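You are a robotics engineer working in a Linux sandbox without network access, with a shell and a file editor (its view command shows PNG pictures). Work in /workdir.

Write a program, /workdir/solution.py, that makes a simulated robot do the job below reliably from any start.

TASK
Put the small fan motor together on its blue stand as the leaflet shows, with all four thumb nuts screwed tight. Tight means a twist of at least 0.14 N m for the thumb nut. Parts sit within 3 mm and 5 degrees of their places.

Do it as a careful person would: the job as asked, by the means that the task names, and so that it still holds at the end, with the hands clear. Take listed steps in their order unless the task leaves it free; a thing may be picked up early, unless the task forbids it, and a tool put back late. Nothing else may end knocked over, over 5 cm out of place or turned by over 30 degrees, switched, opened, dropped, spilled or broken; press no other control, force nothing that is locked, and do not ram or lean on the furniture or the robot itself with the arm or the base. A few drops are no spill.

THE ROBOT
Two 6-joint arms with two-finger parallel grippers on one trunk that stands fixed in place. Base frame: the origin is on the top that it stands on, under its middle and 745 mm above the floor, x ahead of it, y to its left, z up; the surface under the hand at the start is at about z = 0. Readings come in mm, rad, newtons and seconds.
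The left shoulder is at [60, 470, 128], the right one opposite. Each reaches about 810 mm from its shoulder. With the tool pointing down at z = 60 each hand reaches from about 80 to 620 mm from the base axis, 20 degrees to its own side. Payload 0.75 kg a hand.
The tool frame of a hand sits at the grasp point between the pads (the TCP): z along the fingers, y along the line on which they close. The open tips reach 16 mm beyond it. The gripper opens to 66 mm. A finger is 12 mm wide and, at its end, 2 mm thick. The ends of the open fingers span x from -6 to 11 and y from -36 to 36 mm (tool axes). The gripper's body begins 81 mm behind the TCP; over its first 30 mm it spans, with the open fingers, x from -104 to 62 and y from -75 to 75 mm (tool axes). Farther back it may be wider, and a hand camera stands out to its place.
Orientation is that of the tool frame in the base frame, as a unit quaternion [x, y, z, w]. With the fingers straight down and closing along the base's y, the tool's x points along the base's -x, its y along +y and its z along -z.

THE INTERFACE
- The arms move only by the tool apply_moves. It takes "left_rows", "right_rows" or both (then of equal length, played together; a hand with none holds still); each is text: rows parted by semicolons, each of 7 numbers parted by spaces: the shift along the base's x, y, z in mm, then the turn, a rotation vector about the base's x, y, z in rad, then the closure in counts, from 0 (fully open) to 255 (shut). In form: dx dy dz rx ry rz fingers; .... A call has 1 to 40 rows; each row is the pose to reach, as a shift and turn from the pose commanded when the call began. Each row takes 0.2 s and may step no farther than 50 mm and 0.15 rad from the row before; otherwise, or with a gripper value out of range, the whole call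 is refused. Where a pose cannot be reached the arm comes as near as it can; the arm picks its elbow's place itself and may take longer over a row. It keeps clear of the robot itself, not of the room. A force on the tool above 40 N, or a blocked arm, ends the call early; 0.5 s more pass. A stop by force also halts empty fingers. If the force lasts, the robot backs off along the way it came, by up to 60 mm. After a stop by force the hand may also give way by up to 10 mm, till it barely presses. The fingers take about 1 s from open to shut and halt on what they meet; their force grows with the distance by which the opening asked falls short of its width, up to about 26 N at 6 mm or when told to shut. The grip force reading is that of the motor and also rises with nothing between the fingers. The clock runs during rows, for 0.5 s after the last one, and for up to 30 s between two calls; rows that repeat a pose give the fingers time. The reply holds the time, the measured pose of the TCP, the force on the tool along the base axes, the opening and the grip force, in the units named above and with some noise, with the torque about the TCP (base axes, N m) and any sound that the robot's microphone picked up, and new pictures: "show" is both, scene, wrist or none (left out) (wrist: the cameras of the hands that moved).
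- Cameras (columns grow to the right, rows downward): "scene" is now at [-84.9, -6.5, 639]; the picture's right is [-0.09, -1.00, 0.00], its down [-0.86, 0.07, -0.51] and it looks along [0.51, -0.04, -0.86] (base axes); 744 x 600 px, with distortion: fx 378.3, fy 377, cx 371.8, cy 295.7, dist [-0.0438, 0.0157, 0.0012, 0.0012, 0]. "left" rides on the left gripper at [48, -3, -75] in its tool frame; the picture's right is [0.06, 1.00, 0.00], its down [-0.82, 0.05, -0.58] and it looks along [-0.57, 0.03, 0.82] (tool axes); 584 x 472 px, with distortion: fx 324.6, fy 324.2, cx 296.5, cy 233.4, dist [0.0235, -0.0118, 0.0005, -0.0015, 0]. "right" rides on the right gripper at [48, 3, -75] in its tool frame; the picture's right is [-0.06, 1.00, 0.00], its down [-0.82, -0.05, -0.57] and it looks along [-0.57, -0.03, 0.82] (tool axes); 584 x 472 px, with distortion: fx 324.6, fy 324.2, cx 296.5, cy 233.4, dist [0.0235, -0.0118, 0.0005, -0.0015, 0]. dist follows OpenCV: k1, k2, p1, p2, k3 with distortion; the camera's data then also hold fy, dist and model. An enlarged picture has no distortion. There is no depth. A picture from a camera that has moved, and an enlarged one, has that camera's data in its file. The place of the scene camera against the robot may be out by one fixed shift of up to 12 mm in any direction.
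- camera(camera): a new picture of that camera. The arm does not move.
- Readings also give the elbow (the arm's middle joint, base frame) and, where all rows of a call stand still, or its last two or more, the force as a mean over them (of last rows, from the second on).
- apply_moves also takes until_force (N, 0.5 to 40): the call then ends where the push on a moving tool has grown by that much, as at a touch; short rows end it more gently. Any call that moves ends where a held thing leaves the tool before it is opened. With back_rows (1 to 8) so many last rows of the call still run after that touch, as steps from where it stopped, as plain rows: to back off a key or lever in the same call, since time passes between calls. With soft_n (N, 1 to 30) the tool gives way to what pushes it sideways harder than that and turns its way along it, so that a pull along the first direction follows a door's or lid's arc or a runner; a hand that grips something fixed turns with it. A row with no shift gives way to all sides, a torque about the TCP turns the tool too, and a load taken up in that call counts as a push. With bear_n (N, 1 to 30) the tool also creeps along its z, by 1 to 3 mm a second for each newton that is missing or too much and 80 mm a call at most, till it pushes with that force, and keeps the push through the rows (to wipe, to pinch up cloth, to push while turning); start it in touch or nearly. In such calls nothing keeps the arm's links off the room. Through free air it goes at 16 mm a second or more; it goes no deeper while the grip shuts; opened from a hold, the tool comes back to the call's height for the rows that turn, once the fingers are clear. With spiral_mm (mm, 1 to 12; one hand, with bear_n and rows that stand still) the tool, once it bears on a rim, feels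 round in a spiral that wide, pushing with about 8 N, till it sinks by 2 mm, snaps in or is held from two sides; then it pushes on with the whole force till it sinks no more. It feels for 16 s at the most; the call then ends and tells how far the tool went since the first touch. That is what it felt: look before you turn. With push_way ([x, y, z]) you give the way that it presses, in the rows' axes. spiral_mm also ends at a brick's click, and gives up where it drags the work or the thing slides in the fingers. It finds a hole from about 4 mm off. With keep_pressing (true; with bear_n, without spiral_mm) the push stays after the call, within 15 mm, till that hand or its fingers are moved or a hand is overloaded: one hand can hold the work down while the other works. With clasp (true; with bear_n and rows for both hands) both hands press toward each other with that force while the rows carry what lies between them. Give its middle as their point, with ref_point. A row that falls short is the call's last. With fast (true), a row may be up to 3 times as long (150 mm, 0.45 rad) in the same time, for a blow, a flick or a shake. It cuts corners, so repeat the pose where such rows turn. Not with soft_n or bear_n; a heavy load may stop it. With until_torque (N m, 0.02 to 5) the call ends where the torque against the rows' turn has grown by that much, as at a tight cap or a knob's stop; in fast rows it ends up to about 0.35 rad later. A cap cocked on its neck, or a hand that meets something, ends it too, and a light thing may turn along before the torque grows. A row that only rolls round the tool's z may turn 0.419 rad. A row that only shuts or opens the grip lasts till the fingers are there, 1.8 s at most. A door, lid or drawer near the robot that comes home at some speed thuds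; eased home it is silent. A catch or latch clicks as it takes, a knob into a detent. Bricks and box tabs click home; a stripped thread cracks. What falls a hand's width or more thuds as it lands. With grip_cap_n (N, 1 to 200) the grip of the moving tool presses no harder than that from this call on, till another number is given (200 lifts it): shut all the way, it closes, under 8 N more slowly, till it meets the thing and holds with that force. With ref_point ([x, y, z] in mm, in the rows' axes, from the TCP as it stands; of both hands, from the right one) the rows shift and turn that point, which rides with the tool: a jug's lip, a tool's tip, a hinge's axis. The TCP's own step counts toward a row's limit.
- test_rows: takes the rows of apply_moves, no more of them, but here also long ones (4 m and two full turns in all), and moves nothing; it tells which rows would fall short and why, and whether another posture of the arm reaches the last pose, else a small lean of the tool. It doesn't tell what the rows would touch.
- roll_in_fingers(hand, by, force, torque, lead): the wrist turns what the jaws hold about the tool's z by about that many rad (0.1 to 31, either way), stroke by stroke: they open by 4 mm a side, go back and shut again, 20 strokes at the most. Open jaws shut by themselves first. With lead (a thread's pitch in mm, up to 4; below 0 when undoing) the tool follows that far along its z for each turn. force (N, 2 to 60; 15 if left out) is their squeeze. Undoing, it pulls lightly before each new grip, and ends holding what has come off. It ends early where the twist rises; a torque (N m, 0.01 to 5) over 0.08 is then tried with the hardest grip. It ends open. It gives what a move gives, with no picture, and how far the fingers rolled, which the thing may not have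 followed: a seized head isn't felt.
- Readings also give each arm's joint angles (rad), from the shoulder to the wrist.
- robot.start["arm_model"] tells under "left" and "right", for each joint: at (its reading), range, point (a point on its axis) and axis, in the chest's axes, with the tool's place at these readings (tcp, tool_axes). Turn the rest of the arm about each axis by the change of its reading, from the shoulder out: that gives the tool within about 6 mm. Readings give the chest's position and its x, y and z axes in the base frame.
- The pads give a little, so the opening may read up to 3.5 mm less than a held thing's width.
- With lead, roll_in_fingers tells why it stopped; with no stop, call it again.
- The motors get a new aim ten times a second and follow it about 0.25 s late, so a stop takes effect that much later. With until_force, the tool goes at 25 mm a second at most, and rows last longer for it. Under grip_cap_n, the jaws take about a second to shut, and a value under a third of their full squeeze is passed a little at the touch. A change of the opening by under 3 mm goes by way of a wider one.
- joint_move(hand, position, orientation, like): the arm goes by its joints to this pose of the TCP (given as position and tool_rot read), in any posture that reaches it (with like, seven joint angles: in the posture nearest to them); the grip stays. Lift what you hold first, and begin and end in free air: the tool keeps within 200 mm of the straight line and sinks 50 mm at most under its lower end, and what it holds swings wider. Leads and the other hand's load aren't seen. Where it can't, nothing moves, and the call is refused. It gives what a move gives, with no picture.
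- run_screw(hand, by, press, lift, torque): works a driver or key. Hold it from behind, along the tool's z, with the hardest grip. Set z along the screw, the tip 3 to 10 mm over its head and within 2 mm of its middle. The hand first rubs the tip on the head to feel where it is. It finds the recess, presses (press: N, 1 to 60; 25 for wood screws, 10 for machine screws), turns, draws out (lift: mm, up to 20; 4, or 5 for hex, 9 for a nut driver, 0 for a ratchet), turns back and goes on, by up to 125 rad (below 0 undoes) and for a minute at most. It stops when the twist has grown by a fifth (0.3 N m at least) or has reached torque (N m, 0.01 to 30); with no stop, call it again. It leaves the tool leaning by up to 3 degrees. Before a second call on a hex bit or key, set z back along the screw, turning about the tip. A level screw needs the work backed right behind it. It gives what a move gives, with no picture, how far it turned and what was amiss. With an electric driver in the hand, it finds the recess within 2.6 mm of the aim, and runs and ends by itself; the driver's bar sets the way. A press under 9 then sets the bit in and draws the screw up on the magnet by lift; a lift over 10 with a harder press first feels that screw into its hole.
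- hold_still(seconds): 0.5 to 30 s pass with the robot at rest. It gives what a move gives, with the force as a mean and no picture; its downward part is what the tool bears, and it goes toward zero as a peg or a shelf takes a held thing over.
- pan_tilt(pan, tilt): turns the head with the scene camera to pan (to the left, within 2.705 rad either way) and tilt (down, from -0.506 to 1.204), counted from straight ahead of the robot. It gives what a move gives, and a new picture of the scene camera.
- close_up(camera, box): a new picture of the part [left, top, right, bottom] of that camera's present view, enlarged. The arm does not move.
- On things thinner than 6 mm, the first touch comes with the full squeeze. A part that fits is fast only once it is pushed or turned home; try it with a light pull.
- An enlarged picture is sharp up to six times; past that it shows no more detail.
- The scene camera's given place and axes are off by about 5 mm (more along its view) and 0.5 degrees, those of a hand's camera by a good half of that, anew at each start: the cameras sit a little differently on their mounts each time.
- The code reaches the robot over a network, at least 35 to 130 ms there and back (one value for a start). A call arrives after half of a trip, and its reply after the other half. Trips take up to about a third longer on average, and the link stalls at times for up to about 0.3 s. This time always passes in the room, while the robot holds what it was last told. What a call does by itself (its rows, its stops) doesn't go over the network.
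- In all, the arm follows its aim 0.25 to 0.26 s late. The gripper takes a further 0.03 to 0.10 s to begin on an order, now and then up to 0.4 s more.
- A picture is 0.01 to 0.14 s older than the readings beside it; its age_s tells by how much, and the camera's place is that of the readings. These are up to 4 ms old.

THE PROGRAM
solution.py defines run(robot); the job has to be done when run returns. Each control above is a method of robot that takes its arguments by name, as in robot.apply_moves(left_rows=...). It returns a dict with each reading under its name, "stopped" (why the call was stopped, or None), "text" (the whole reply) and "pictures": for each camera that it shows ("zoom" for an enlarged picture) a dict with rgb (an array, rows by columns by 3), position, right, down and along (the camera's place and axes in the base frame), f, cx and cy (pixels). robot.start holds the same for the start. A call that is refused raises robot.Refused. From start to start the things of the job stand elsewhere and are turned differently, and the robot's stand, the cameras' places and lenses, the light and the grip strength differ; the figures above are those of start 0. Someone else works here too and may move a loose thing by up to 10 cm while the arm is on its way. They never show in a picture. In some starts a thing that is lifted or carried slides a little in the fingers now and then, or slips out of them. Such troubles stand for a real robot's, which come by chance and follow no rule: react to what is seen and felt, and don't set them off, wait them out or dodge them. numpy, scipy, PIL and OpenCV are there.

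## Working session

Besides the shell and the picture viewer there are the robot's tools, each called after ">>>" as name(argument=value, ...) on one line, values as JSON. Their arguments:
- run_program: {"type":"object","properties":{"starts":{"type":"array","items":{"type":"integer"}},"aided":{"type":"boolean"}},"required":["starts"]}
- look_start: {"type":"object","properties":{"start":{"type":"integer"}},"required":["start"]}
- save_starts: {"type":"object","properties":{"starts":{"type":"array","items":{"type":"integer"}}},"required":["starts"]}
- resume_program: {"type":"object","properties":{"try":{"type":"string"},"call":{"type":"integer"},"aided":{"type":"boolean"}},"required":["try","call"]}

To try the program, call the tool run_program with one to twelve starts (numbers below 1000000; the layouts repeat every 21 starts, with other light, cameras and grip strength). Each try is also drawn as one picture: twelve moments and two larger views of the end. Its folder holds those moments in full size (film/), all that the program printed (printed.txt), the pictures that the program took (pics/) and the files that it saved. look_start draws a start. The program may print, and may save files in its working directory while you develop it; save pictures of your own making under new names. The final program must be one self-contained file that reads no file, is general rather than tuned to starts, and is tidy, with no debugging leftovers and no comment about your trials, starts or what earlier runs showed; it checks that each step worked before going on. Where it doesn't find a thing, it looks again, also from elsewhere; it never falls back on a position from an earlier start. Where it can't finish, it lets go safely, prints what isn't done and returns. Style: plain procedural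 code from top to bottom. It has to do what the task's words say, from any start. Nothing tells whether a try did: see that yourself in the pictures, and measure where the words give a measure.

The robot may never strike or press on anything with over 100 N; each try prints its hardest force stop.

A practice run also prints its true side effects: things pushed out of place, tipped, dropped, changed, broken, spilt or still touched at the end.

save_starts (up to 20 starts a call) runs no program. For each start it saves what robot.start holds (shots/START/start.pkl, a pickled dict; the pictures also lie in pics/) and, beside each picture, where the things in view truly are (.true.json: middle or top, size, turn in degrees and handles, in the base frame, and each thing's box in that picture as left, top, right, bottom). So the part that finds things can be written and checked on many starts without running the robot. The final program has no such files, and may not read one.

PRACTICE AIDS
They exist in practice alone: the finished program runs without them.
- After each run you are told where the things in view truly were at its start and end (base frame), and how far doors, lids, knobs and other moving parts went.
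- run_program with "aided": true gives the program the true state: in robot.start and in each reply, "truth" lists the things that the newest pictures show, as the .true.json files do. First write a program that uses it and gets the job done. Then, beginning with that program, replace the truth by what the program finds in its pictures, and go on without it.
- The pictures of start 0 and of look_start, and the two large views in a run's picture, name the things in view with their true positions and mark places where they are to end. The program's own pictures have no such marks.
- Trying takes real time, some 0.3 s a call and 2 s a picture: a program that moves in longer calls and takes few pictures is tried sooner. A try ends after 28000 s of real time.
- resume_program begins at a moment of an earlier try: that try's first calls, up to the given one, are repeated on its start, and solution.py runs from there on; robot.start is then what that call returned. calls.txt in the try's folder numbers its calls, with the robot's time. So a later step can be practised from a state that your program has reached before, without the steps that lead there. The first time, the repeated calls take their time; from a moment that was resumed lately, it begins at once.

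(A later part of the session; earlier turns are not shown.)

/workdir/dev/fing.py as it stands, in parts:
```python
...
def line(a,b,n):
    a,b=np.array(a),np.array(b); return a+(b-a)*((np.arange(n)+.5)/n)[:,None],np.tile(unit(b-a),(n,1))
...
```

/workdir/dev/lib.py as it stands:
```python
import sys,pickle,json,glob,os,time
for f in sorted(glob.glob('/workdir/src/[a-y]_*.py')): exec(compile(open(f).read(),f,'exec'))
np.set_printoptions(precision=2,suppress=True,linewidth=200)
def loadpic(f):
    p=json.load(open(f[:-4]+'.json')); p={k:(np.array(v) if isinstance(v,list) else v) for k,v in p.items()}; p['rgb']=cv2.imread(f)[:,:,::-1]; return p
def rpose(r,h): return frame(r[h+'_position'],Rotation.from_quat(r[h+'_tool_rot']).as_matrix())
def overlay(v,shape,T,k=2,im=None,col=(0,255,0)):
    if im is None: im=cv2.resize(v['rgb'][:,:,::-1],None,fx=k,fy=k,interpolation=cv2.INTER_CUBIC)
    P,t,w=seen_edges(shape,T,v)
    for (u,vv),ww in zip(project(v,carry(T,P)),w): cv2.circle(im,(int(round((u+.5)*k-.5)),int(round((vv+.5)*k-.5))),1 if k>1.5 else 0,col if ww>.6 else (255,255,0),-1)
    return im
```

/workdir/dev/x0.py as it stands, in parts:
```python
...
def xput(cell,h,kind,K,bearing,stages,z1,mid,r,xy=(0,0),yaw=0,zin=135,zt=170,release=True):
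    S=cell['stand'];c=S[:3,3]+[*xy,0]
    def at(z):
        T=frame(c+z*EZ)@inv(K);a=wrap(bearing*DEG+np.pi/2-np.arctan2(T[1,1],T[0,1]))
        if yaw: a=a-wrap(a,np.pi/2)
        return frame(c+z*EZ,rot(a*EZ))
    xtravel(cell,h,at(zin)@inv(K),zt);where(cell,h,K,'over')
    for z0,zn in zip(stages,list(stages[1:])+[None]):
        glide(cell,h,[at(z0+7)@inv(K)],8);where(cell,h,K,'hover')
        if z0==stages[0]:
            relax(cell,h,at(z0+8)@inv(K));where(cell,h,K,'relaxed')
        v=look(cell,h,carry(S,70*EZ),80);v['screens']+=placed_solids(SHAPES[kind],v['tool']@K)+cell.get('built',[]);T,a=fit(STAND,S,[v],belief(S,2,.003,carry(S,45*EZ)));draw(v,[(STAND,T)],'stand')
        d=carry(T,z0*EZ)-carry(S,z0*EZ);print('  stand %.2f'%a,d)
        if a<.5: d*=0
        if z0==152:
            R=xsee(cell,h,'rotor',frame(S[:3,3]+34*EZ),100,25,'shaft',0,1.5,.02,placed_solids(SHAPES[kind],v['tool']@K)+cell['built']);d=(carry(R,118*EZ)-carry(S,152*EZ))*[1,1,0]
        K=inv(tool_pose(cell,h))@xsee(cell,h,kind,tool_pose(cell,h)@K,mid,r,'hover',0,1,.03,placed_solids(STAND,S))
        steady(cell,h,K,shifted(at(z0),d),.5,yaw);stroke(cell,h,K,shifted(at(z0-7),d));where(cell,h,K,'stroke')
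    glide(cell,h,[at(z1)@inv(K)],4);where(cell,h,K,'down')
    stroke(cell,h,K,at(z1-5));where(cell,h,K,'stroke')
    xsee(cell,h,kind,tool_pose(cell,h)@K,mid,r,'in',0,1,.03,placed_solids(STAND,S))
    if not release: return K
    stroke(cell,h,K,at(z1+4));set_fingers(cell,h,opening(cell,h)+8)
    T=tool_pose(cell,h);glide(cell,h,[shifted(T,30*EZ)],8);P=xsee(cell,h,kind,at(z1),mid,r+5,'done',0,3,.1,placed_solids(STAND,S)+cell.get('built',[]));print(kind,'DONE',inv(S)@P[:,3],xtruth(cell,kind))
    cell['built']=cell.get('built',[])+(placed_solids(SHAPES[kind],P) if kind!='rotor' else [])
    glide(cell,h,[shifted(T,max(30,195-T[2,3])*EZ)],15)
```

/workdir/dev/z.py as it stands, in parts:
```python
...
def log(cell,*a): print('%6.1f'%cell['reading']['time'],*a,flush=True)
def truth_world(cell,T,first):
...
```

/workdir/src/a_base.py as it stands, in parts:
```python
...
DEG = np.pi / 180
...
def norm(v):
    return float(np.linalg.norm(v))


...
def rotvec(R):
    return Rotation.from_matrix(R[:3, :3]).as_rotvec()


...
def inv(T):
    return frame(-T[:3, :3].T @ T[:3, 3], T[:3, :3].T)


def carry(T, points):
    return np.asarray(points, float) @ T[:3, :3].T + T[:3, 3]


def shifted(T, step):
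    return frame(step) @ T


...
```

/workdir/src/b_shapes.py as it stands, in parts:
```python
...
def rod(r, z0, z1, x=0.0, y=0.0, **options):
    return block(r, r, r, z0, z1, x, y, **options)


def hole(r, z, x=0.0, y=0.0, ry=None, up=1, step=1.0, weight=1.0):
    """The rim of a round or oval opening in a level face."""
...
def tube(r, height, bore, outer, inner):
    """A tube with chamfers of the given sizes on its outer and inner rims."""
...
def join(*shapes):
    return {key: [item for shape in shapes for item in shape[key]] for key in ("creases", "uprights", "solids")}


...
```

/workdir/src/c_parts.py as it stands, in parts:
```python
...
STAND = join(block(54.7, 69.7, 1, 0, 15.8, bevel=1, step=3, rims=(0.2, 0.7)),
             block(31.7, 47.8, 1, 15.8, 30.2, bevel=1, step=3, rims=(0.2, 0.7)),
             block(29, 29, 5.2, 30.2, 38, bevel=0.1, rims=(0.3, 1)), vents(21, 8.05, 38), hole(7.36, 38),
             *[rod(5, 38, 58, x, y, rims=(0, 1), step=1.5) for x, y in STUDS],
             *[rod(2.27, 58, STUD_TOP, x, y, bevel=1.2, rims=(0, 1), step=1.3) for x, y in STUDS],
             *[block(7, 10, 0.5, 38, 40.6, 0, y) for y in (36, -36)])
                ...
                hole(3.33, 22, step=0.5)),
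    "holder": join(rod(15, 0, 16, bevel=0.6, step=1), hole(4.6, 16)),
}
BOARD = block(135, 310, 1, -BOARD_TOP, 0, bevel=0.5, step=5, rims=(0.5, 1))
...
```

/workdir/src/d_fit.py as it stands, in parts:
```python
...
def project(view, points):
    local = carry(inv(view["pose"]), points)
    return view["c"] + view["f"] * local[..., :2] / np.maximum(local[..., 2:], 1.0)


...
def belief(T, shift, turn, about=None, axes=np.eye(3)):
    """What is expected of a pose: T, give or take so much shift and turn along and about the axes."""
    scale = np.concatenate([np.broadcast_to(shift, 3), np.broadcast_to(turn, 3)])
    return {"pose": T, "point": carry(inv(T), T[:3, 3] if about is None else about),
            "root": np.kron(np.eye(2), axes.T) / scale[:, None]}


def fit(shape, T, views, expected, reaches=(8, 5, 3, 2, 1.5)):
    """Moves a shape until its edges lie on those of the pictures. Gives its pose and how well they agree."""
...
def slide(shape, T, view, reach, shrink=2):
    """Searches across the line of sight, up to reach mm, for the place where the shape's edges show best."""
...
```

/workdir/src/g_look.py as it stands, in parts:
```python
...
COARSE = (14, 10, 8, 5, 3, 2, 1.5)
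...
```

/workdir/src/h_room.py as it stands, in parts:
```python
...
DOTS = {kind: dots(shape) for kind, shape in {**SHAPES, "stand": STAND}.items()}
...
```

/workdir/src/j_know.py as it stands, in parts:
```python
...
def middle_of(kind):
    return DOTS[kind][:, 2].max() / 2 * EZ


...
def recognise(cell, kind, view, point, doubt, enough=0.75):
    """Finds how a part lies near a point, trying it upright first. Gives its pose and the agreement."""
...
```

```bash
cd /workdir && cat dev/x2.py dev/rec_test.py dev/plan_test.py; ls runs | tail -30; ls shots | head -50
```

```text
def run(robot):
    t0=time.time();cell=new_cell(robot);T=robot.start['truth'];truth_world(cell,T,True)
    M=scene_mosaic(cell);pickle.dump((M,T),open('mosaic.pkl','wb'));log(cell,'mosaic',time.time()-t0);V=[]
    for h in SIDE:
        calibrate(cell,h)
        for th in cell['loose']:
            p=carry(th['pose'],PARTS.get(th['kind'],{'height':16})['height']/2*EZ)
            if (p[1]<0)==(h=='right'):
                try: watch(cell,h,p)
                except RuntimeError as e: log(cell,e);continue
                for r in (max(PARTS.get(th['kind'],{'radius':15})['radius'],p[2]-9)+22,300):
                    v=look(cell,h,p,r);v.pop('image');V.append((th,r,v,cell['reading']['truth']))
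    pickle.dump(V,open('views.pkl','wb'));log(cell,'real',time.time()-t0,'cpu',time.process_time());print(' '*3000)
exec(open('/workdir/dev/lib.py').read());exec(open('/workdir/dev/z.py').read())
res={};ims=[]
for d in sorted(glob.glob('/workdir/runs/02[01]*')):
    M,T0=pickle.load(open(d+'/mosaic.pkl','rb'));cell={};truth_world(cell,T0,True)
    for th,r,v,T in pickle.load(open(d+'/views.pkl','rb')):
        if r==300: continue
        k=th['kind'];v['image']=cv2.GaussianBlur(v['rgb'].astype(np.float32),(0,0),.8);p=carry(th['pose'],middle_of(k));t0=time.time()
        P,a=recognise(cell,k,v,p,20);e=carry(P,middle_of(k))-p;dl=(lean(P)-lean(th['pose']))/DEG
        res.setdefault(k,[]).append([a,*e,dl,time.time()-t0])
        if a<.62 or abs(dl)>5 or abs(e[2])>4:
            print(d[-7:],k,p,'%.2f'%a,e,'lean %.0f'%(lean(P)/DEG),'true %.0f'%(lean(th['pose'])/DEG));ims.append(cv2.resize(overlay(v,SHAPES[k],P,1.6),(438,356),interpolation=cv2.INTER_AREA))
for k,r in res.items():
    r=np.array(r);print(k,len(r),'agree %.2f %.2f'%(r[:,0].min(),r[:,0].mean()),'mean',r[:,1:5].mean(0),'sd',r[:,1:5].std(0),'t %.2f'%r[:,5].mean())
ims=ims[:12];ims+=[ims[0]*0]*(-len(ims)%4);cv2.imwrite('/workdir/view/m.jpg',np.vstack([np.hstack(ims[i:i+4]) for i in range(0,len(ims),4)]))
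exec(open('/workdir/dev/lib.py').read());sys.path.insert(0,'/workdir/dev');from lay import *
exec(open('/workdir/dev/z.py').read())
OUT=[]
def log(cell,*a): OUT.append(' '.join(str(x) for x in a))
def read_angles(cell,hand): return cell[hand]['q']
def opening(cell,hand): return cell[hand]['width']
ROWS=[0]
def follow(cell,hand,path,width=None):
    cell[hand]['q']=path[-1];ROWS[0]+=len(path)
    P=np.array(path)
    if P[:,4].min()<.2 or P[:,1].min()<-1.7 or P[:,2].max()>3: OUT.append('!!LIMIT %s %s'%(P.min(0),P.max(0)))
    if width: cell[hand]['width']=width
for s in map(int,sys.argv[1:]):
    t0=time.time();T=things(s);cell={'fitted':[],'failed grips':[]};ROWS[0]=0
    truth_world(cell,T,True)
    for h in SIDE: cell[h]={'errors':np.zeros(15),'seat':frame([48,0,-75]),'parked':True,'aim unsure':False,'holds':None,'bias':np.zeros(6),'width':66,'q':backward(h,parking_pose(h))}
    todo=list(STEPS);line=[]
    try:
      while todo:
        steps=todo if todo[0]['kind']=='nut' else todo[:1];kind=steps[0]['kind']
        plan=plan_pick(cell,[t for t in cell['loose'] if t['kind']==kind],place_options(cell,steps))
        if plan['cost']==np.inf: line.append(kind+' NO PLAN');break
        h,th=plan['hand'],plan['thing'];watch(cell,h,carry(th['pose'],PARTS[kind]['height']/2*EZ))
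        G=th['pose']@plan['grasp'];travel(cell,h,shifted(G,35*EZ),PARTS[kind]['open'])
        cell['loose']=[t for t in cell['loose'] if t is not th];cell[h].update(holds=kind,grip=inv(plan['grasp']),width=PARTS[kind]['shut'])
        line.append('%s:%s%s'%(kind[:4],h[0],'(%d,w%d,%.0f)'%(plan['tilt'],plan['width'],plan['cost'])))
        if plan['direct']:
            step,turn=plan_place(cell,h,steps);Y=(home(cell,step,0,turn)@plan['grasp'])[:,1];line[-1]+='>%d'%(round(np.arctan2(-Y[0],Y[1])/DEG))
            travel(cell,h,home(cell,step,(152 if len(cell['fitted'])>3 else 118)+22,turn)@plan['grasp'])
            cell['fitted'].append(step);todo=[x for x in todo if x is not step];cell[h]['holds']=None;watch(cell,h,carry(cell['stand'],80*EZ))
        else:
            P=plan_relay(cell,h,steps);line[-1]+=' RELAY'+OUT[-1].split('cost')[1];travel(cell,h,shifted(P@plan['grasp'],25*EZ));cell['loose'].append({'kind':kind,'pose':P,'misses':[]});cell[h]['holds']=None
            if len(line)>22: break
    except RuntimeError as e: line.append(str(e))
    print(s,'%.1fs'%(time.time()-t0),'rows',ROWS[0],' | '.join(line),[o for o in OUT if o.startswith('!!') or (o.startswith('travel') and float(o.split('room')[1].split()[0])<15)]);OUT.clear()
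004_start0
005_start0
006_start0
007_start0
007_start1
007_start2
008_start1
009_start18
009_start9
010_start0
011_start0
012_start0
013_start0
014_start0
015_start0
016_start0
016_start21
016_start42
017_start0
017_start21
017_start42
018_start0
020_start1
021_start15
021_start16
021_start18
021_start19
021_start7
021_start8
021_start9
0
1
10
11
12
13
14
15
16
17
18
19
2
20
21
22
23
24
25
26
27
28
29
3
30
31
32
33
34
35
36
37
38
39
4
5
6
7
8
9
```

```bash
cd /workdir && cat > dev/m0.py <<'EOF'
exec(open('/workdir/dev/lib.py').read())
ims=[]
for d in ['020_start1','021_start18']:
    M,T=pickle.load(open('/workdir/runs/'+d+'/mosaic.pkl','rb'))
    print(M['rgb'].shape,M['pose'],M['c'])
    ims.append(cv2.resize(M['rgb'][:,:,::-1],(1550,665),interpolation=cv2.INTER_AREA))
    if d[:3]=='020':
        for t in T: print({k:v for k,v in t.items() if k!='box'})
cv2.imwrite('view/m.jpg',np.vstack(ims))
EOF
python3 dev/m0.py
```

```text
(1331, 3123, 3) [[  0.    -0.72   0.7  -68.5 ]
 [ -1.    -0.     0.     0.1 ]
 [ -0.    -0.7   -0.72 658.8 ]
 [  0.     0.     0.     1.  ]] [1689.17  161.9 ]
{'name': 'bronze bush', 'centre': [514.0, 309.0, 7.0], 'size': [14.0, 14.0, 14.0], 'yaw': 89.0, 'tilt': 90, 'foot_top_z': [-1.0, 15.0]}
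{'name': 'felt oil ring', 'centre': [349.0, 176.0, 14.0], 'size': [26.0, 26.0, 9.0], 'yaw': -47.0, 'tilt': 0, 'foot_top_z': [9.0, 18.0]}
{'name': 'bronze bush', 'centre': [261.0, -80.0, 16.0], 'size': [14.0, 14.0, 14.0], 'yaw': 45.0, 'tilt': 0, 'foot_top_z': [9.0, 23.0]}
{'name': 'felt oil ring', 'centre': [245.0, -16.0, 14.0], 'size': [26.0, 26.0, 9.0], 'yaw': -10.0, 'tilt': 0, 'foot_top_z': [9.0, 18.0]}
{'name': 'copper wound stator', 'centre': [393.0, 401.0, 22.0], 'size': [58.0, 58.0, 34.0], 'yaw': -170.0, 'tilt': 13, 'foot_top_z': [-2.0, 46.0]}
{'name': 'rotor', 'centre': [193.0, 93.0, 59.0], 'size': [30.0, 30.0, 118.0], 'yaw': -33.0, 'tilt': 0, 'foot_top_z': [0.0, 118.0]}
{'name': 'shaft spacer', 'centre': [257.0, 369.0, 14.0], 'size': [14.0, 14.0, 9.0], 'yaw': 178.0, 'tilt': 0, 'foot_top_z': [9.0, 18.0]}
{'name': 'end bell', 'centre': [482.0, 401.0, 14.0], 'size': [58.0, 58.0, 18.0], 'yaw': -101.0, 'tilt': 10, 'foot_top_z': [0.0, 28.0]}
{'name': 'round vented cover', 'centre': [243.0, -218.0, 22.0], 'size': [88.0, 88.0, 26.0], 'yaw': 85.0, 'tilt': 13, 'foot_top_z': [-5.0, 48.0]}
{'name': 'thumb nut', 'centre': [321.0, -200.0, 20.0], 'size': [20.0, 20.0, 22.0], 'yaw': 5.0, 'tilt': 0, 'foot_top_z': [9.0, 31.0]}
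{'name': 'thumb nut', 'centre': [423.0, -210.0, 20.0], 'size': [20.0, 20.0, 22.0], 'yaw': -32.0, 'tilt': 0, 'foot_top_z': [9.0, 31.0]}
{'name': 'thumb nut', 'centre': [179.0, 164.0, 11.0], 'size': [20.0, 20.0, 22.0], 'yaw': -145.0, 'tilt': 0, 'foot_top_z': [0.0, 22.0]}
{'name': 'thumb nut', 'centre': [379.0, -153.0, 20.0], 'size': [20.0, 20.0, 22.0], 'yaw': -111.0, 'tilt': 0, 'foot_top_z': [9.0, 31.0]}
{'name': 'motor stand', 'centre': [353.0, 70.0, 68.0], 'size': [140.0, 110.0, 118.0], 'yaw': -90.0, 'tilt': 0, 'foot_top_z': [9.0, 127.0]}
{'name': 'motor parts board', 'centre': [363.0, 70.0, 13.0], 'size': [620.0, 270.0, 25.0], 'yaw': -90.0, 'tilt': 0, 'foot_top_z': [0.0, 25.0]}
{'name': 'motor leaflet', 'centre': [630.0, 193.0, 133.0], 'size': [420.0, 193.0, 265.0], 'yaw': -90.0, 'tilt': 0, 'foot_top_z': [0.0, 265.0]}
(1328, 3052, 3) [[ -0.    -0.72   0.7  -68.5 ]
 [ -1.     0.    -0.    -0.  ]
 [  0.    -0.7   -0.72 658.6 ]
 [  0.     0.     0.     1.  ]] [1622.55  164.61]
```

View /workdir/view/m.jpg

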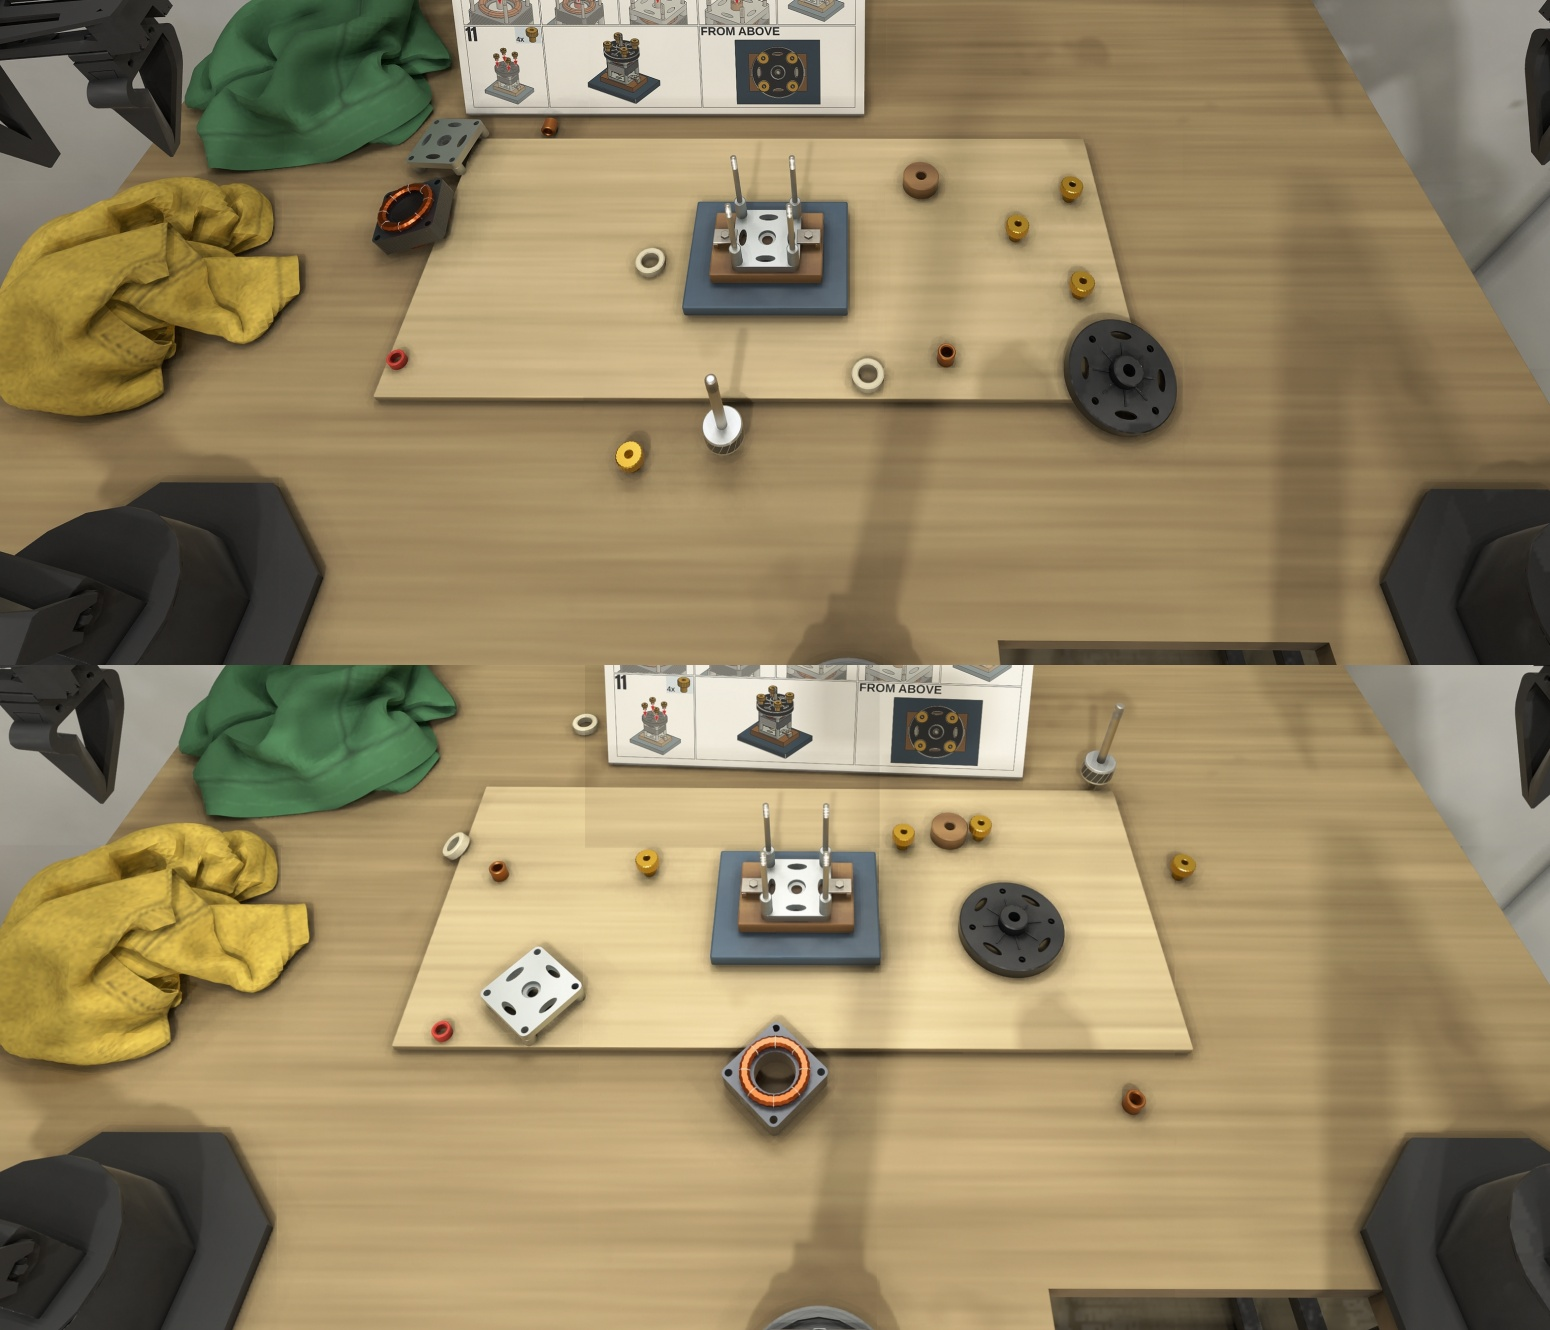

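```bash
cd /workdir && python3 - <<'EOF'
import re
s=open('src/c_parts.py').read()
s=s.replace('"holder": join(rod(15, 0, 16, bevel=0.6, step=1), hole(4.6, 16)),','"holder": tube(16, 16.5, 4.3, 1.0, 1.0),')
open('src/c_parts.py','w').write(s)
EOF
cat > dev/m1.py <<'EOF'
exec(open('/workdir/dev/lib.py').read());exec(open('/workdir/dev/z.py').read())
import matplotlib
EOF
python3 dev/m1.py; cat > dev/m1.py <<'EOF'
exec(open('/workdir/dev/lib.py').read());exec(open('/workdir/dev/z.py').read())
D={}
for d in sorted(glob.glob('/workdir/runs/02[01]*')):
    M,T=pickle.load(open(d+'/mosaic.pkl','rb'));cell={};truth_world(cell,T,True)
    cell['loose'][0]['pose']=shifted(cell['stand'],[85,-140,0])
    M['image']=cv2.GaussianBlur(M['rgb'].astype(np.float32),(0,0),.8)
    S=cell['stand'];t0=time.time()
    F,a=fit(STAND,slide(STAND,S,M,25,4)[0],[M],belief(S,20,.2),COARSE)
    print(d[-7:],'stand %.2f'%a,(F-S)[:3,3],rotvec(F)/DEG,end=' ')
    M['pose']=S@inv(F)@M['pose']
    B,a=fit(BOARD,cell['board'],[M],belief(cell['board'],(5,5,1),(.002,.002,.1)),COARSE);print('board %.2f'%a,(B-cell['board'])[:3,3],rotvec(B)/DEG)
    L=np.log(M['image']+4);C=np.dstack([L[...,0]-L[...,1],L[...,1]-L[...,2],L[...,1]]);w=np.median(C[::5,::5].reshape(-1,3),0);print('   wood',np.round(w*100),end=' ')
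    for th in cell['loose']:
        k=th['kind'];p=carry(th['pose'],middle_of(k));P,a=recognise(cell,k,M,p,12);e=carry(P,middle_of(k))-p
        print('%s %.2f %.0f'%(k[:3],a,norm(e)),end='|')
        m=np.zeros(C.shape[:2],np.uint8);cv2.fillConvexPoly(m,cv2.convexHull(project(M,carry(P,DOTS[k][DOTS[k][:,2]<50])).astype(np.int32)),1)
        D.setdefault(k,[]).append((C[m>0],w))
    D.setdefault('wood',[]).append((C[400:1200:9,900:2600:9].reshape(-1,3),w))
    print('%.1fs'%(time.time()-t0))
pickle.dump(D,open('dev/col.pkl','wb'))
ims=[];cols=[(255,0,0),(0,200,0),(0,0,255),(200,200,0),(255,0,255),(0,200,200),(0,0,0),(128,128,128)]
for k,l in D.items():
    im=np.full((640,310,3),255,np.uint8)
    for g in np.arange(-1,1.6,.5):
        cv2.line(im,(int(70+g*150),0),(int(70+g*150),640),(220,)*3);cv2.line(im,(0,int(200-g*150)),(310,int(200-g*150)),(220,)*3)
    for g in (-2,-1,0):cv2.line(im,(0,int(430-g*90)),(310,int(430-g*90)),(180,220,220))
    for (c,w),col in zip(l,cols):
        c=(c-w)[np.random.permutation(len(c))[:1200]]
        im[(200-c[:,1]*150).astype(int).clip(0,639),(70+c[:,0]*150).astype(int).clip(0,309)]=col
        im[(430-c[:,2]*90).astype(int).clip(0,639),(145+c[:,1]*150).astype(int).clip(0,309)]=col
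    cv2.putText(im,k,(200,20),0,.7,(0,0,0),1);ims.append(im)
cv2.imwrite('view/m.png',np.vstack([np.hstack(ims[i:i+5]) for i in (0,5)]))
EOF
python3 dev/m1.py
```

```text
_start1 stand 0.77 [-8.4 -7.6 -5.3] [-0.4  0.2 -0.3] board 0.75 [ 0.7  0.1 -1.6] [ 0.  -0.1  0. ]
   wood [ 14.  32. 487.] hol 0.63 5|bus 0.72 1|rin 0.67 1|bus 0.71 0|rin 0.67 1|sta 0.77 1|rot 0.70 1|spa 0.82 1|bel 0.89 1|cov 0.87 1|nut 0.74 2|nut 0.62 1|nut 0.75 2|nut 0.60 1|16.2s
start15 stand 0.78 [ 4.1 -1.8  2. ] [ 0.   0.1 -0.4] board 0.76 [ 0.7  0.2 -1.6] [ 0.1 -0.1  0. ]
   wood [ 14.  35. 500.] hol 0.58 2|bus 0.67 0|rin 0.66 0|bus 0.64 1|rin 0.63 0|sta 0.90 1|rot 0.75 1|spa 0.80 1|bel 0.92 0|cov 0.87 1|nut 0.74 1|nut 0.74 2|nut 0.74 2|nut 0.79 1|16.7s
start16 stand 0.78 [ 0.3 -8.4  6.8] [-0.2  0.3 -0.2] board 0.74 [ 0.7  0.2 -1.8] [ 0.1 -0.1 -0. ]
   wood [ 13.  35. 498.] hol 0.56 3|bus 0.79 0|rin 0.68 1|bus 0.62 1|rin 0.67 1|sta 0.84 4|rot 0.69 2|spa 0.80 1|bel 0.93 1|cov 0.83 1|nut 0.44 7|nut 0.68 1|nut 0.73 2|nut 0.75 1|18.4s
start18 stand 0.78 [-1.6  3.2  9.1] [ 0.5 -0.2 -0.1] board 0.77 [ 0.7 -0.  -1.7] [ 0.1 -0.   0. ]
   wood [ 14.  32. 506.] hol 0.54 1|bus 0.69 1|rin 0.72 1|bus 0.78 1|rin 0.67 1|sta 0.92 0|rot 0.72 1|spa 0.81 1|bel 0.90 0|cov 0.86 0|nut 0.71 1|nut 0.71 2|nut 0.71 1|nut 0.69 1|10.0s
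start19 stand 0.76 [-0.4  5.1 -2.9] [-0.   0.2  0.1] board 0.73 [ 0.7  0.1 -1.5] [ 0.  -0.   0.1]
   wood [ 13.  32. 497.] hol 0.54 1|bus 0.79 0|rin 0.66 1|bus 0.72 0|rin 0.76 0|sta 0.77 5|rot 0.69 2|spa 0.69 1|bel 0.90 0|cov 0.85 1|nut 0.66 2|nut 0.74 1|nut 0.70 1|nut 0.74 2|17.5s
_start7 stand 0.79 [-1.2  2.6  0.8] [-0.6  0.6  0.3] board 0.74 [ 0.8 -0.  -1.7] [ 0. -0.  0.]
   wood [ 17.  32. 493.] hol 0.56 1|bus 0.71 1|rin 0.72 1|bus 0.79 1|rin 0.75 1|sta 0.81 4|rot 0.64 1|spa 0.80 0|bel 0.86 0|cov 0.87 0|nut 0.57 1|nut 0.72 2|nut 0.72 2|nut 0.70 2|11.5s
_start8 stand 0.79 [-8.1  4.4  7.9] [ 0.4  0.3 -0.5] board 0.78 [ 0.7  0.  -1.6] [ 0. -0.  0.]
   wood [ 17.  37. 483.] hol 0.54 2|bus 0.67 1|rin 0.63 1|bus 0.66 1|rin 0.65 0|sta 0.89 2|rot 0.73 1|spa 0.79 1|bel 0.92 1|cov 0.86 1|nut 0.72 2|nut 0.73 1|nut 0.75 1|nut 0.72 2|12.5s
_start9 stand 0.78 [ 5.2 -0.5  5.8] [-0.1 -0.   0.2] board 0.74 [ 0.7  0.1 -1.6] [ 0. -0. -0.]
   wood [ 17.  35. 470.] hol 0.49 1|bus 0.71 1|rin 0.73 1|bus 0.72 1|rin 0.67 3|sta 0.79 3|rot 0.78 1|spa 0.80 1|bel 0.93 0|cov 0.85 0|nut 0.71 1|nut 0.77 1|nut 0.76 2|nut 0.71 1|9.0sTraceback (most recent call last):
  File "/workdir/dev/m1.py", line 2, in <module>
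    import matplotlib
ModuleNotFoundError: No module named 'matplotlib'
```

View /workdir/view/m.png

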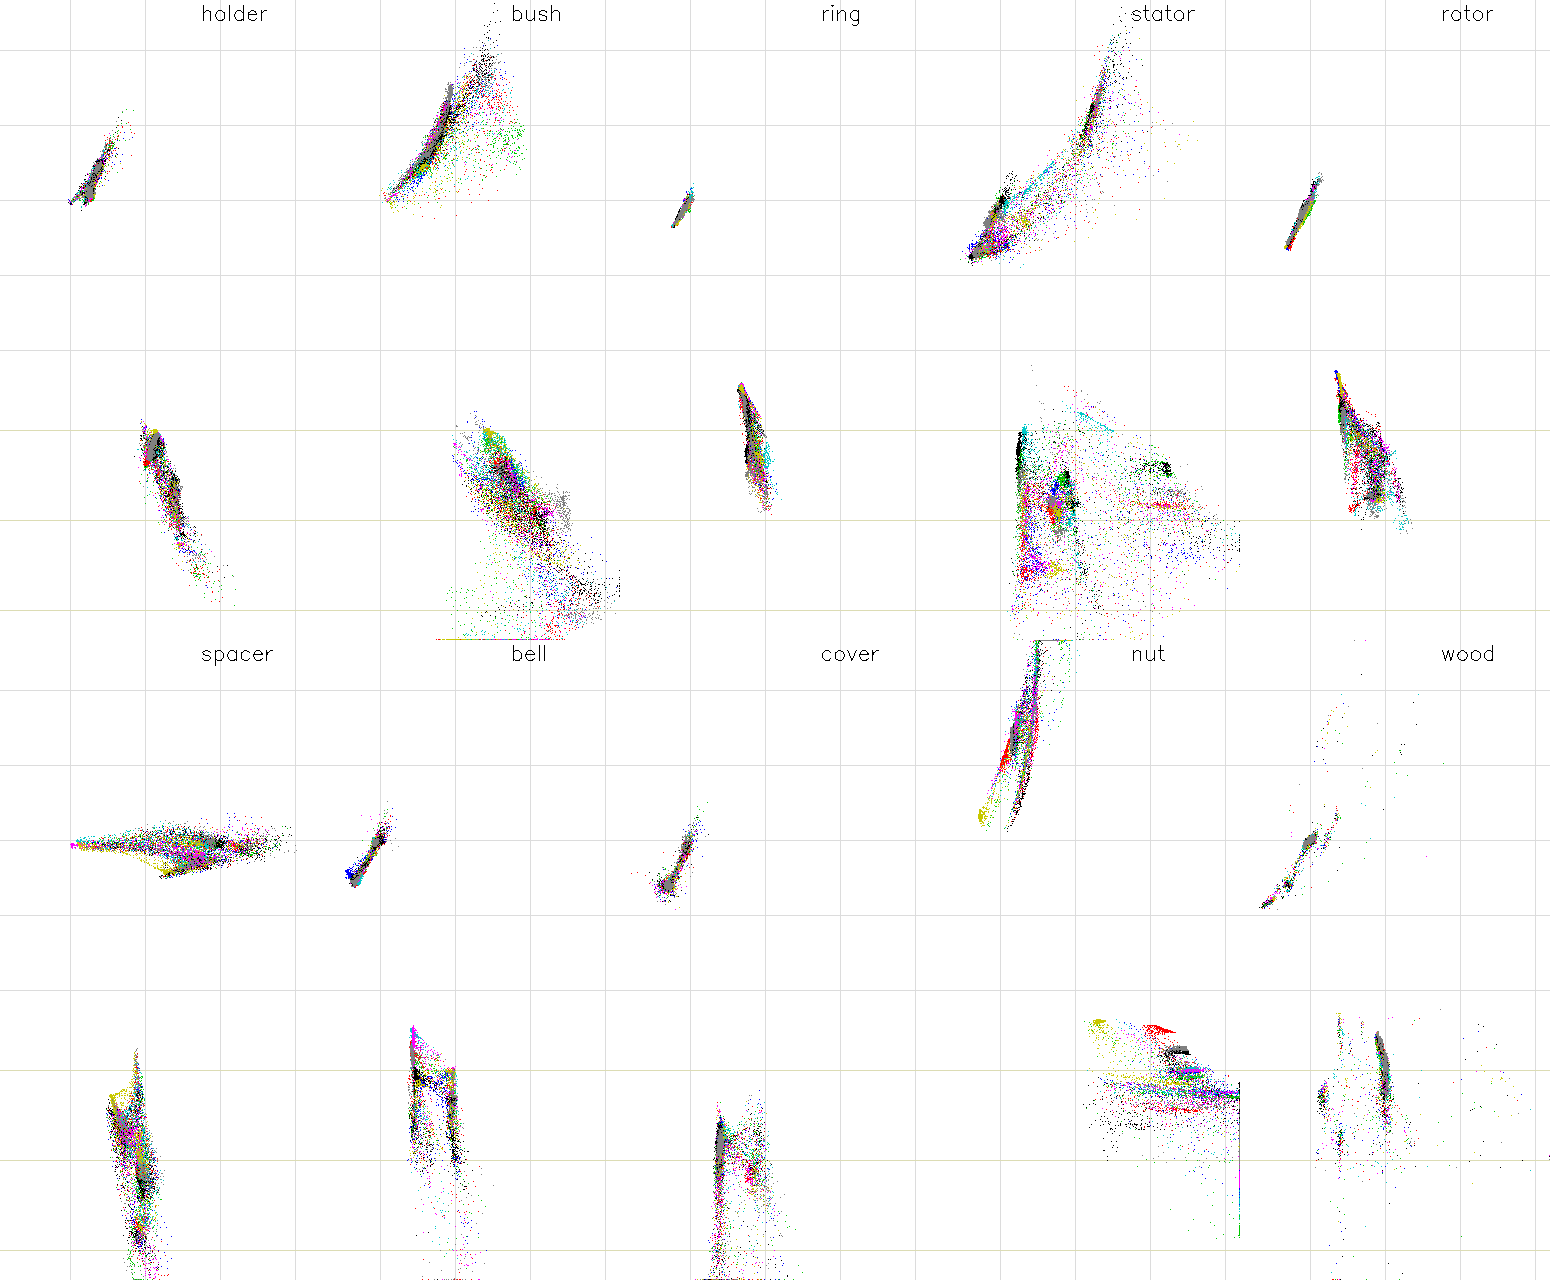

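```bash
cd /workdir && python3 - <<'EOF'
import json,glob
seen=set()
for s in range(21):
    for f in glob.glob('shots/%d/**/*.true.json'%s,recursive=True):
        d=json.load(open(f)); d=d if isinstance(d,list) else d.get('things',d)
        for t in d:
            n=t['name']
            if not any(k in n for k in('bush','ring','stator','rotor','spacer','bell','cover','nut','stand','board')):
                key=(n,tuple(t['centre']),tuple(t['size']),t.get('yaw'))
                if key not in seen: seen.add(key);print(s,key)
EOF
grep -h mosaic runs/02[01]*/printed.txt; grep -h real runs/02[01]*/printed.txt
```

```text
0 ('motor leaflet', (621.0, 17.0, 133.0), (420.0, 193.0, 265.0), -93.0)
1 ('motor leaflet', (630.0, 193.0, 133.0), (420.0, 193.0, 265.0), -90.0)
2 ('motor leaflet', (627.0, 38.0, 133.0), (420.0, 193.0, 265.0), -91.0)
3 ('motor leaflet', (616.0, 3.0, 133.0), (420.0, 193.0, 265.0), -91.0)
4 ('motor leaflet', (615.0, 91.0, 133.0), (420.0, 193.0, 265.0), -89.0)
5 ('motor leaflet', (622.0, 29.0, 133.0), (420.0, 193.0, 265.0), -93.0)
6 ('motor leaflet', (619.0, -30.0, 133.0), (420.0, 193.0, 265.0), -88.0)
7 ('motor leaflet', (616.0, 0.0, 133.0), (420.0, 193.0, 265.0), -89.0)
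   5.0 mosaic 18.531713247299194
   4.2 mosaic 22.111888885498047
   4.1 mosaic 22.420100450515747
   4.8 mosaic 18.982770442962646
   5.1 mosaic 18.32851552963257
   4.5 mosaic 18.304699897766113
   4.6 mosaic 21.01558804512024
   4.5 mosaic 18.585843086242676
  87.9 real 105.17555546760559 cpu 7.316433982
  93.2 real 111.97574591636658 cpu 7.442362185
  84.6 real 107.69289445877075 cpu 7.398356294
  85.9 real 109.18817353248596 cpu 7.313122209
  89.2 real 108.30571174621582 cpu 6.975259848
  83.9 real 104.50000667572021 cpu 7.479470675
  84.4 real 105.66462421417236 cpu 7.504968646
  81.9 real 102.04411816596985 cpu 7.330060483Traceback (most recent call last):
  File "<stdin>", line 9, in <module>
KeyError: 'size'
```

```bash
cd /workdir && python3 - <<'EOF'
import json,glob
seen=set()
for s in range(8,40):
    for f in glob.glob('shots/%d/**/*.true.json'%s,recursive=True):
        d=json.load(open(f)); d=d if isinstance(d,list) else d.get('things',d)
        for t in d:
            n=t['name']
            if not any(k in n for k in('bush','ring','stator','rotor','spacer','bell','cover','nut','stand','board')):
                key=str({k:v for k,v in t.items() if k not in('box','size','foot_top_z','tilt')})
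                if key not in seen: seen.add(key);print(s,key[:200])
EOF
```

```text
8 {'name': 'yellow t-shirt', 'centre': [311.0, 558.0, 32.0], 'corners': [[212.0, 586.0, 20.0], [321.0, 433.0, 5.0], [432.0, 538.0, 10.0], [266.0, 647.0, 44.0]], 'top_z': 92.0, 'own_corners': [[290.0, 61
9 {'name': 'motor leaflet', 'centre': [622.0, 44.0, 133.0], 'yaw': -90.0}
10 {'name': 'motor leaflet', 'centre': [623.0, 10.0, 133.0], 'yaw': -89.0}
11 {'name': 'motor leaflet', 'centre': [631.0, -15.0, 133.0], 'yaw': -89.0}
12 {'name': 'motor leaflet', 'centre': [631.0, -26.0, 133.0], 'yaw': -90.0}
13 {'name': 'motor leaflet', 'centre': [627.0, 31.0, 133.0], 'yaw': -89.0}
14 {'name': 'motor leaflet', 'centre': [617.0, 78.0, 133.0], 'yaw': -91.0}
15 {'name': 'motor leaflet', 'centre': [572.0, 151.0, 133.0], 'yaw': -89.0}
16 {'name': 'yellow t-shirt', 'centre': [261.0, 608.0, 32.0], 'corners': [[162.0, 636.0, 20.0], [271.0, 483.0, 5.0], [383.0, 587.0, 10.0], [216.0, 697.0, 44.0]], 'top_z': 92.0, 'own_corners': [[240.0, 66
17 {'name': 'yellow t-shirt', 'centre': [311.0, 608.0, 32.0], 'corners': [[212.0, 636.0, 20.0], [321.0, 483.0, 5.0], [433.0, 587.0, 10.0], [266.0, 697.0, 44.0]], 'top_z': 92.0, 'own_corners': [[290.0, 66
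17 {'name': 'green shorts', 'centre': [601.0, 564.0, 31.0], 'corners': [[461.0, 637.0, 6.0], [503.0, 455.0, 2.0], [716.0, 493.0, 67.0], [668.0, 681.0, 21.0]], 'top_z': 110.0, 'own_corners': [[638.0, 533.
18 {'name': 'motor leaflet', 'centre': [622.0, 3.0, 133.0], 'yaw': -92.0}
19 {'name': 'motor leaflet', 'centre': [611.0, 76.0, 133.0], 'yaw': -90.0}
20 {'name': 'green shorts', 'centre': [600.0, 565.0, 31.0], 'corners': [[461.0, 637.0, 6.0], [503.0, 455.0, 2.0], [716.0, 493.0, 67.0], [667.0, 681.0, 21.0]], 'top_z': 110.0, 'own_corners': [[638.0, 534.
21 {'name': 'motor leaflet', 'centre': [621.0, 17.0, 133.0], 'yaw': -93.0}
22 {'name': 'motor leaflet', 'centre': [630.0, 193.0, 133.0], 'yaw': -90.0}
23 {'name': 'motor leaflet', 'centre': [627.0, 38.0, 133.0], 'yaw': -91.0}
24 {'name': 'motor leaflet', 'centre': [616.0, 3.0, 133.0], 'yaw': -91.0}
25 {'name': 'motor leaflet', 'centre': [615.0, 91.0, 133.0], 'yaw': -89.0}
27 {'name': 'motor leaflet', 'centre': [619.0, -30.0, 133.0], 'yaw': -88.0}
28 {'name': 'motor leaflet', 'centre': [616.0, 0.0, 133.0], 'yaw': -89.0}
29 {'name': 'yellow t-shirt', 'centre': [311.0, 558.0, 32.0], 'corners': [[212.0, 586.0, 20.0], [321.0, 433.0, 5.0], [433.0, 537.0, 10.0], [266.0, 647.0, 44.0]], 'top_z': 92.0, 'own_corners': [[290.0, 61
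31 {'name': 'motor leaflet', 'centre': [623.0, 9.0, 133.0], 'yaw': -90.0}
37 {'name': 'green shorts', 'centre': [551.0, 564.0, 31.0], 'corners': [[411.0, 637.0, 6.0], [453.0, 455.0, 2.0], [666.0, 493.0, 67.0], [618.0, 681.0, 21.0]], 'top_z': 110.0, 'own_corners': [[588.0, 533.
```

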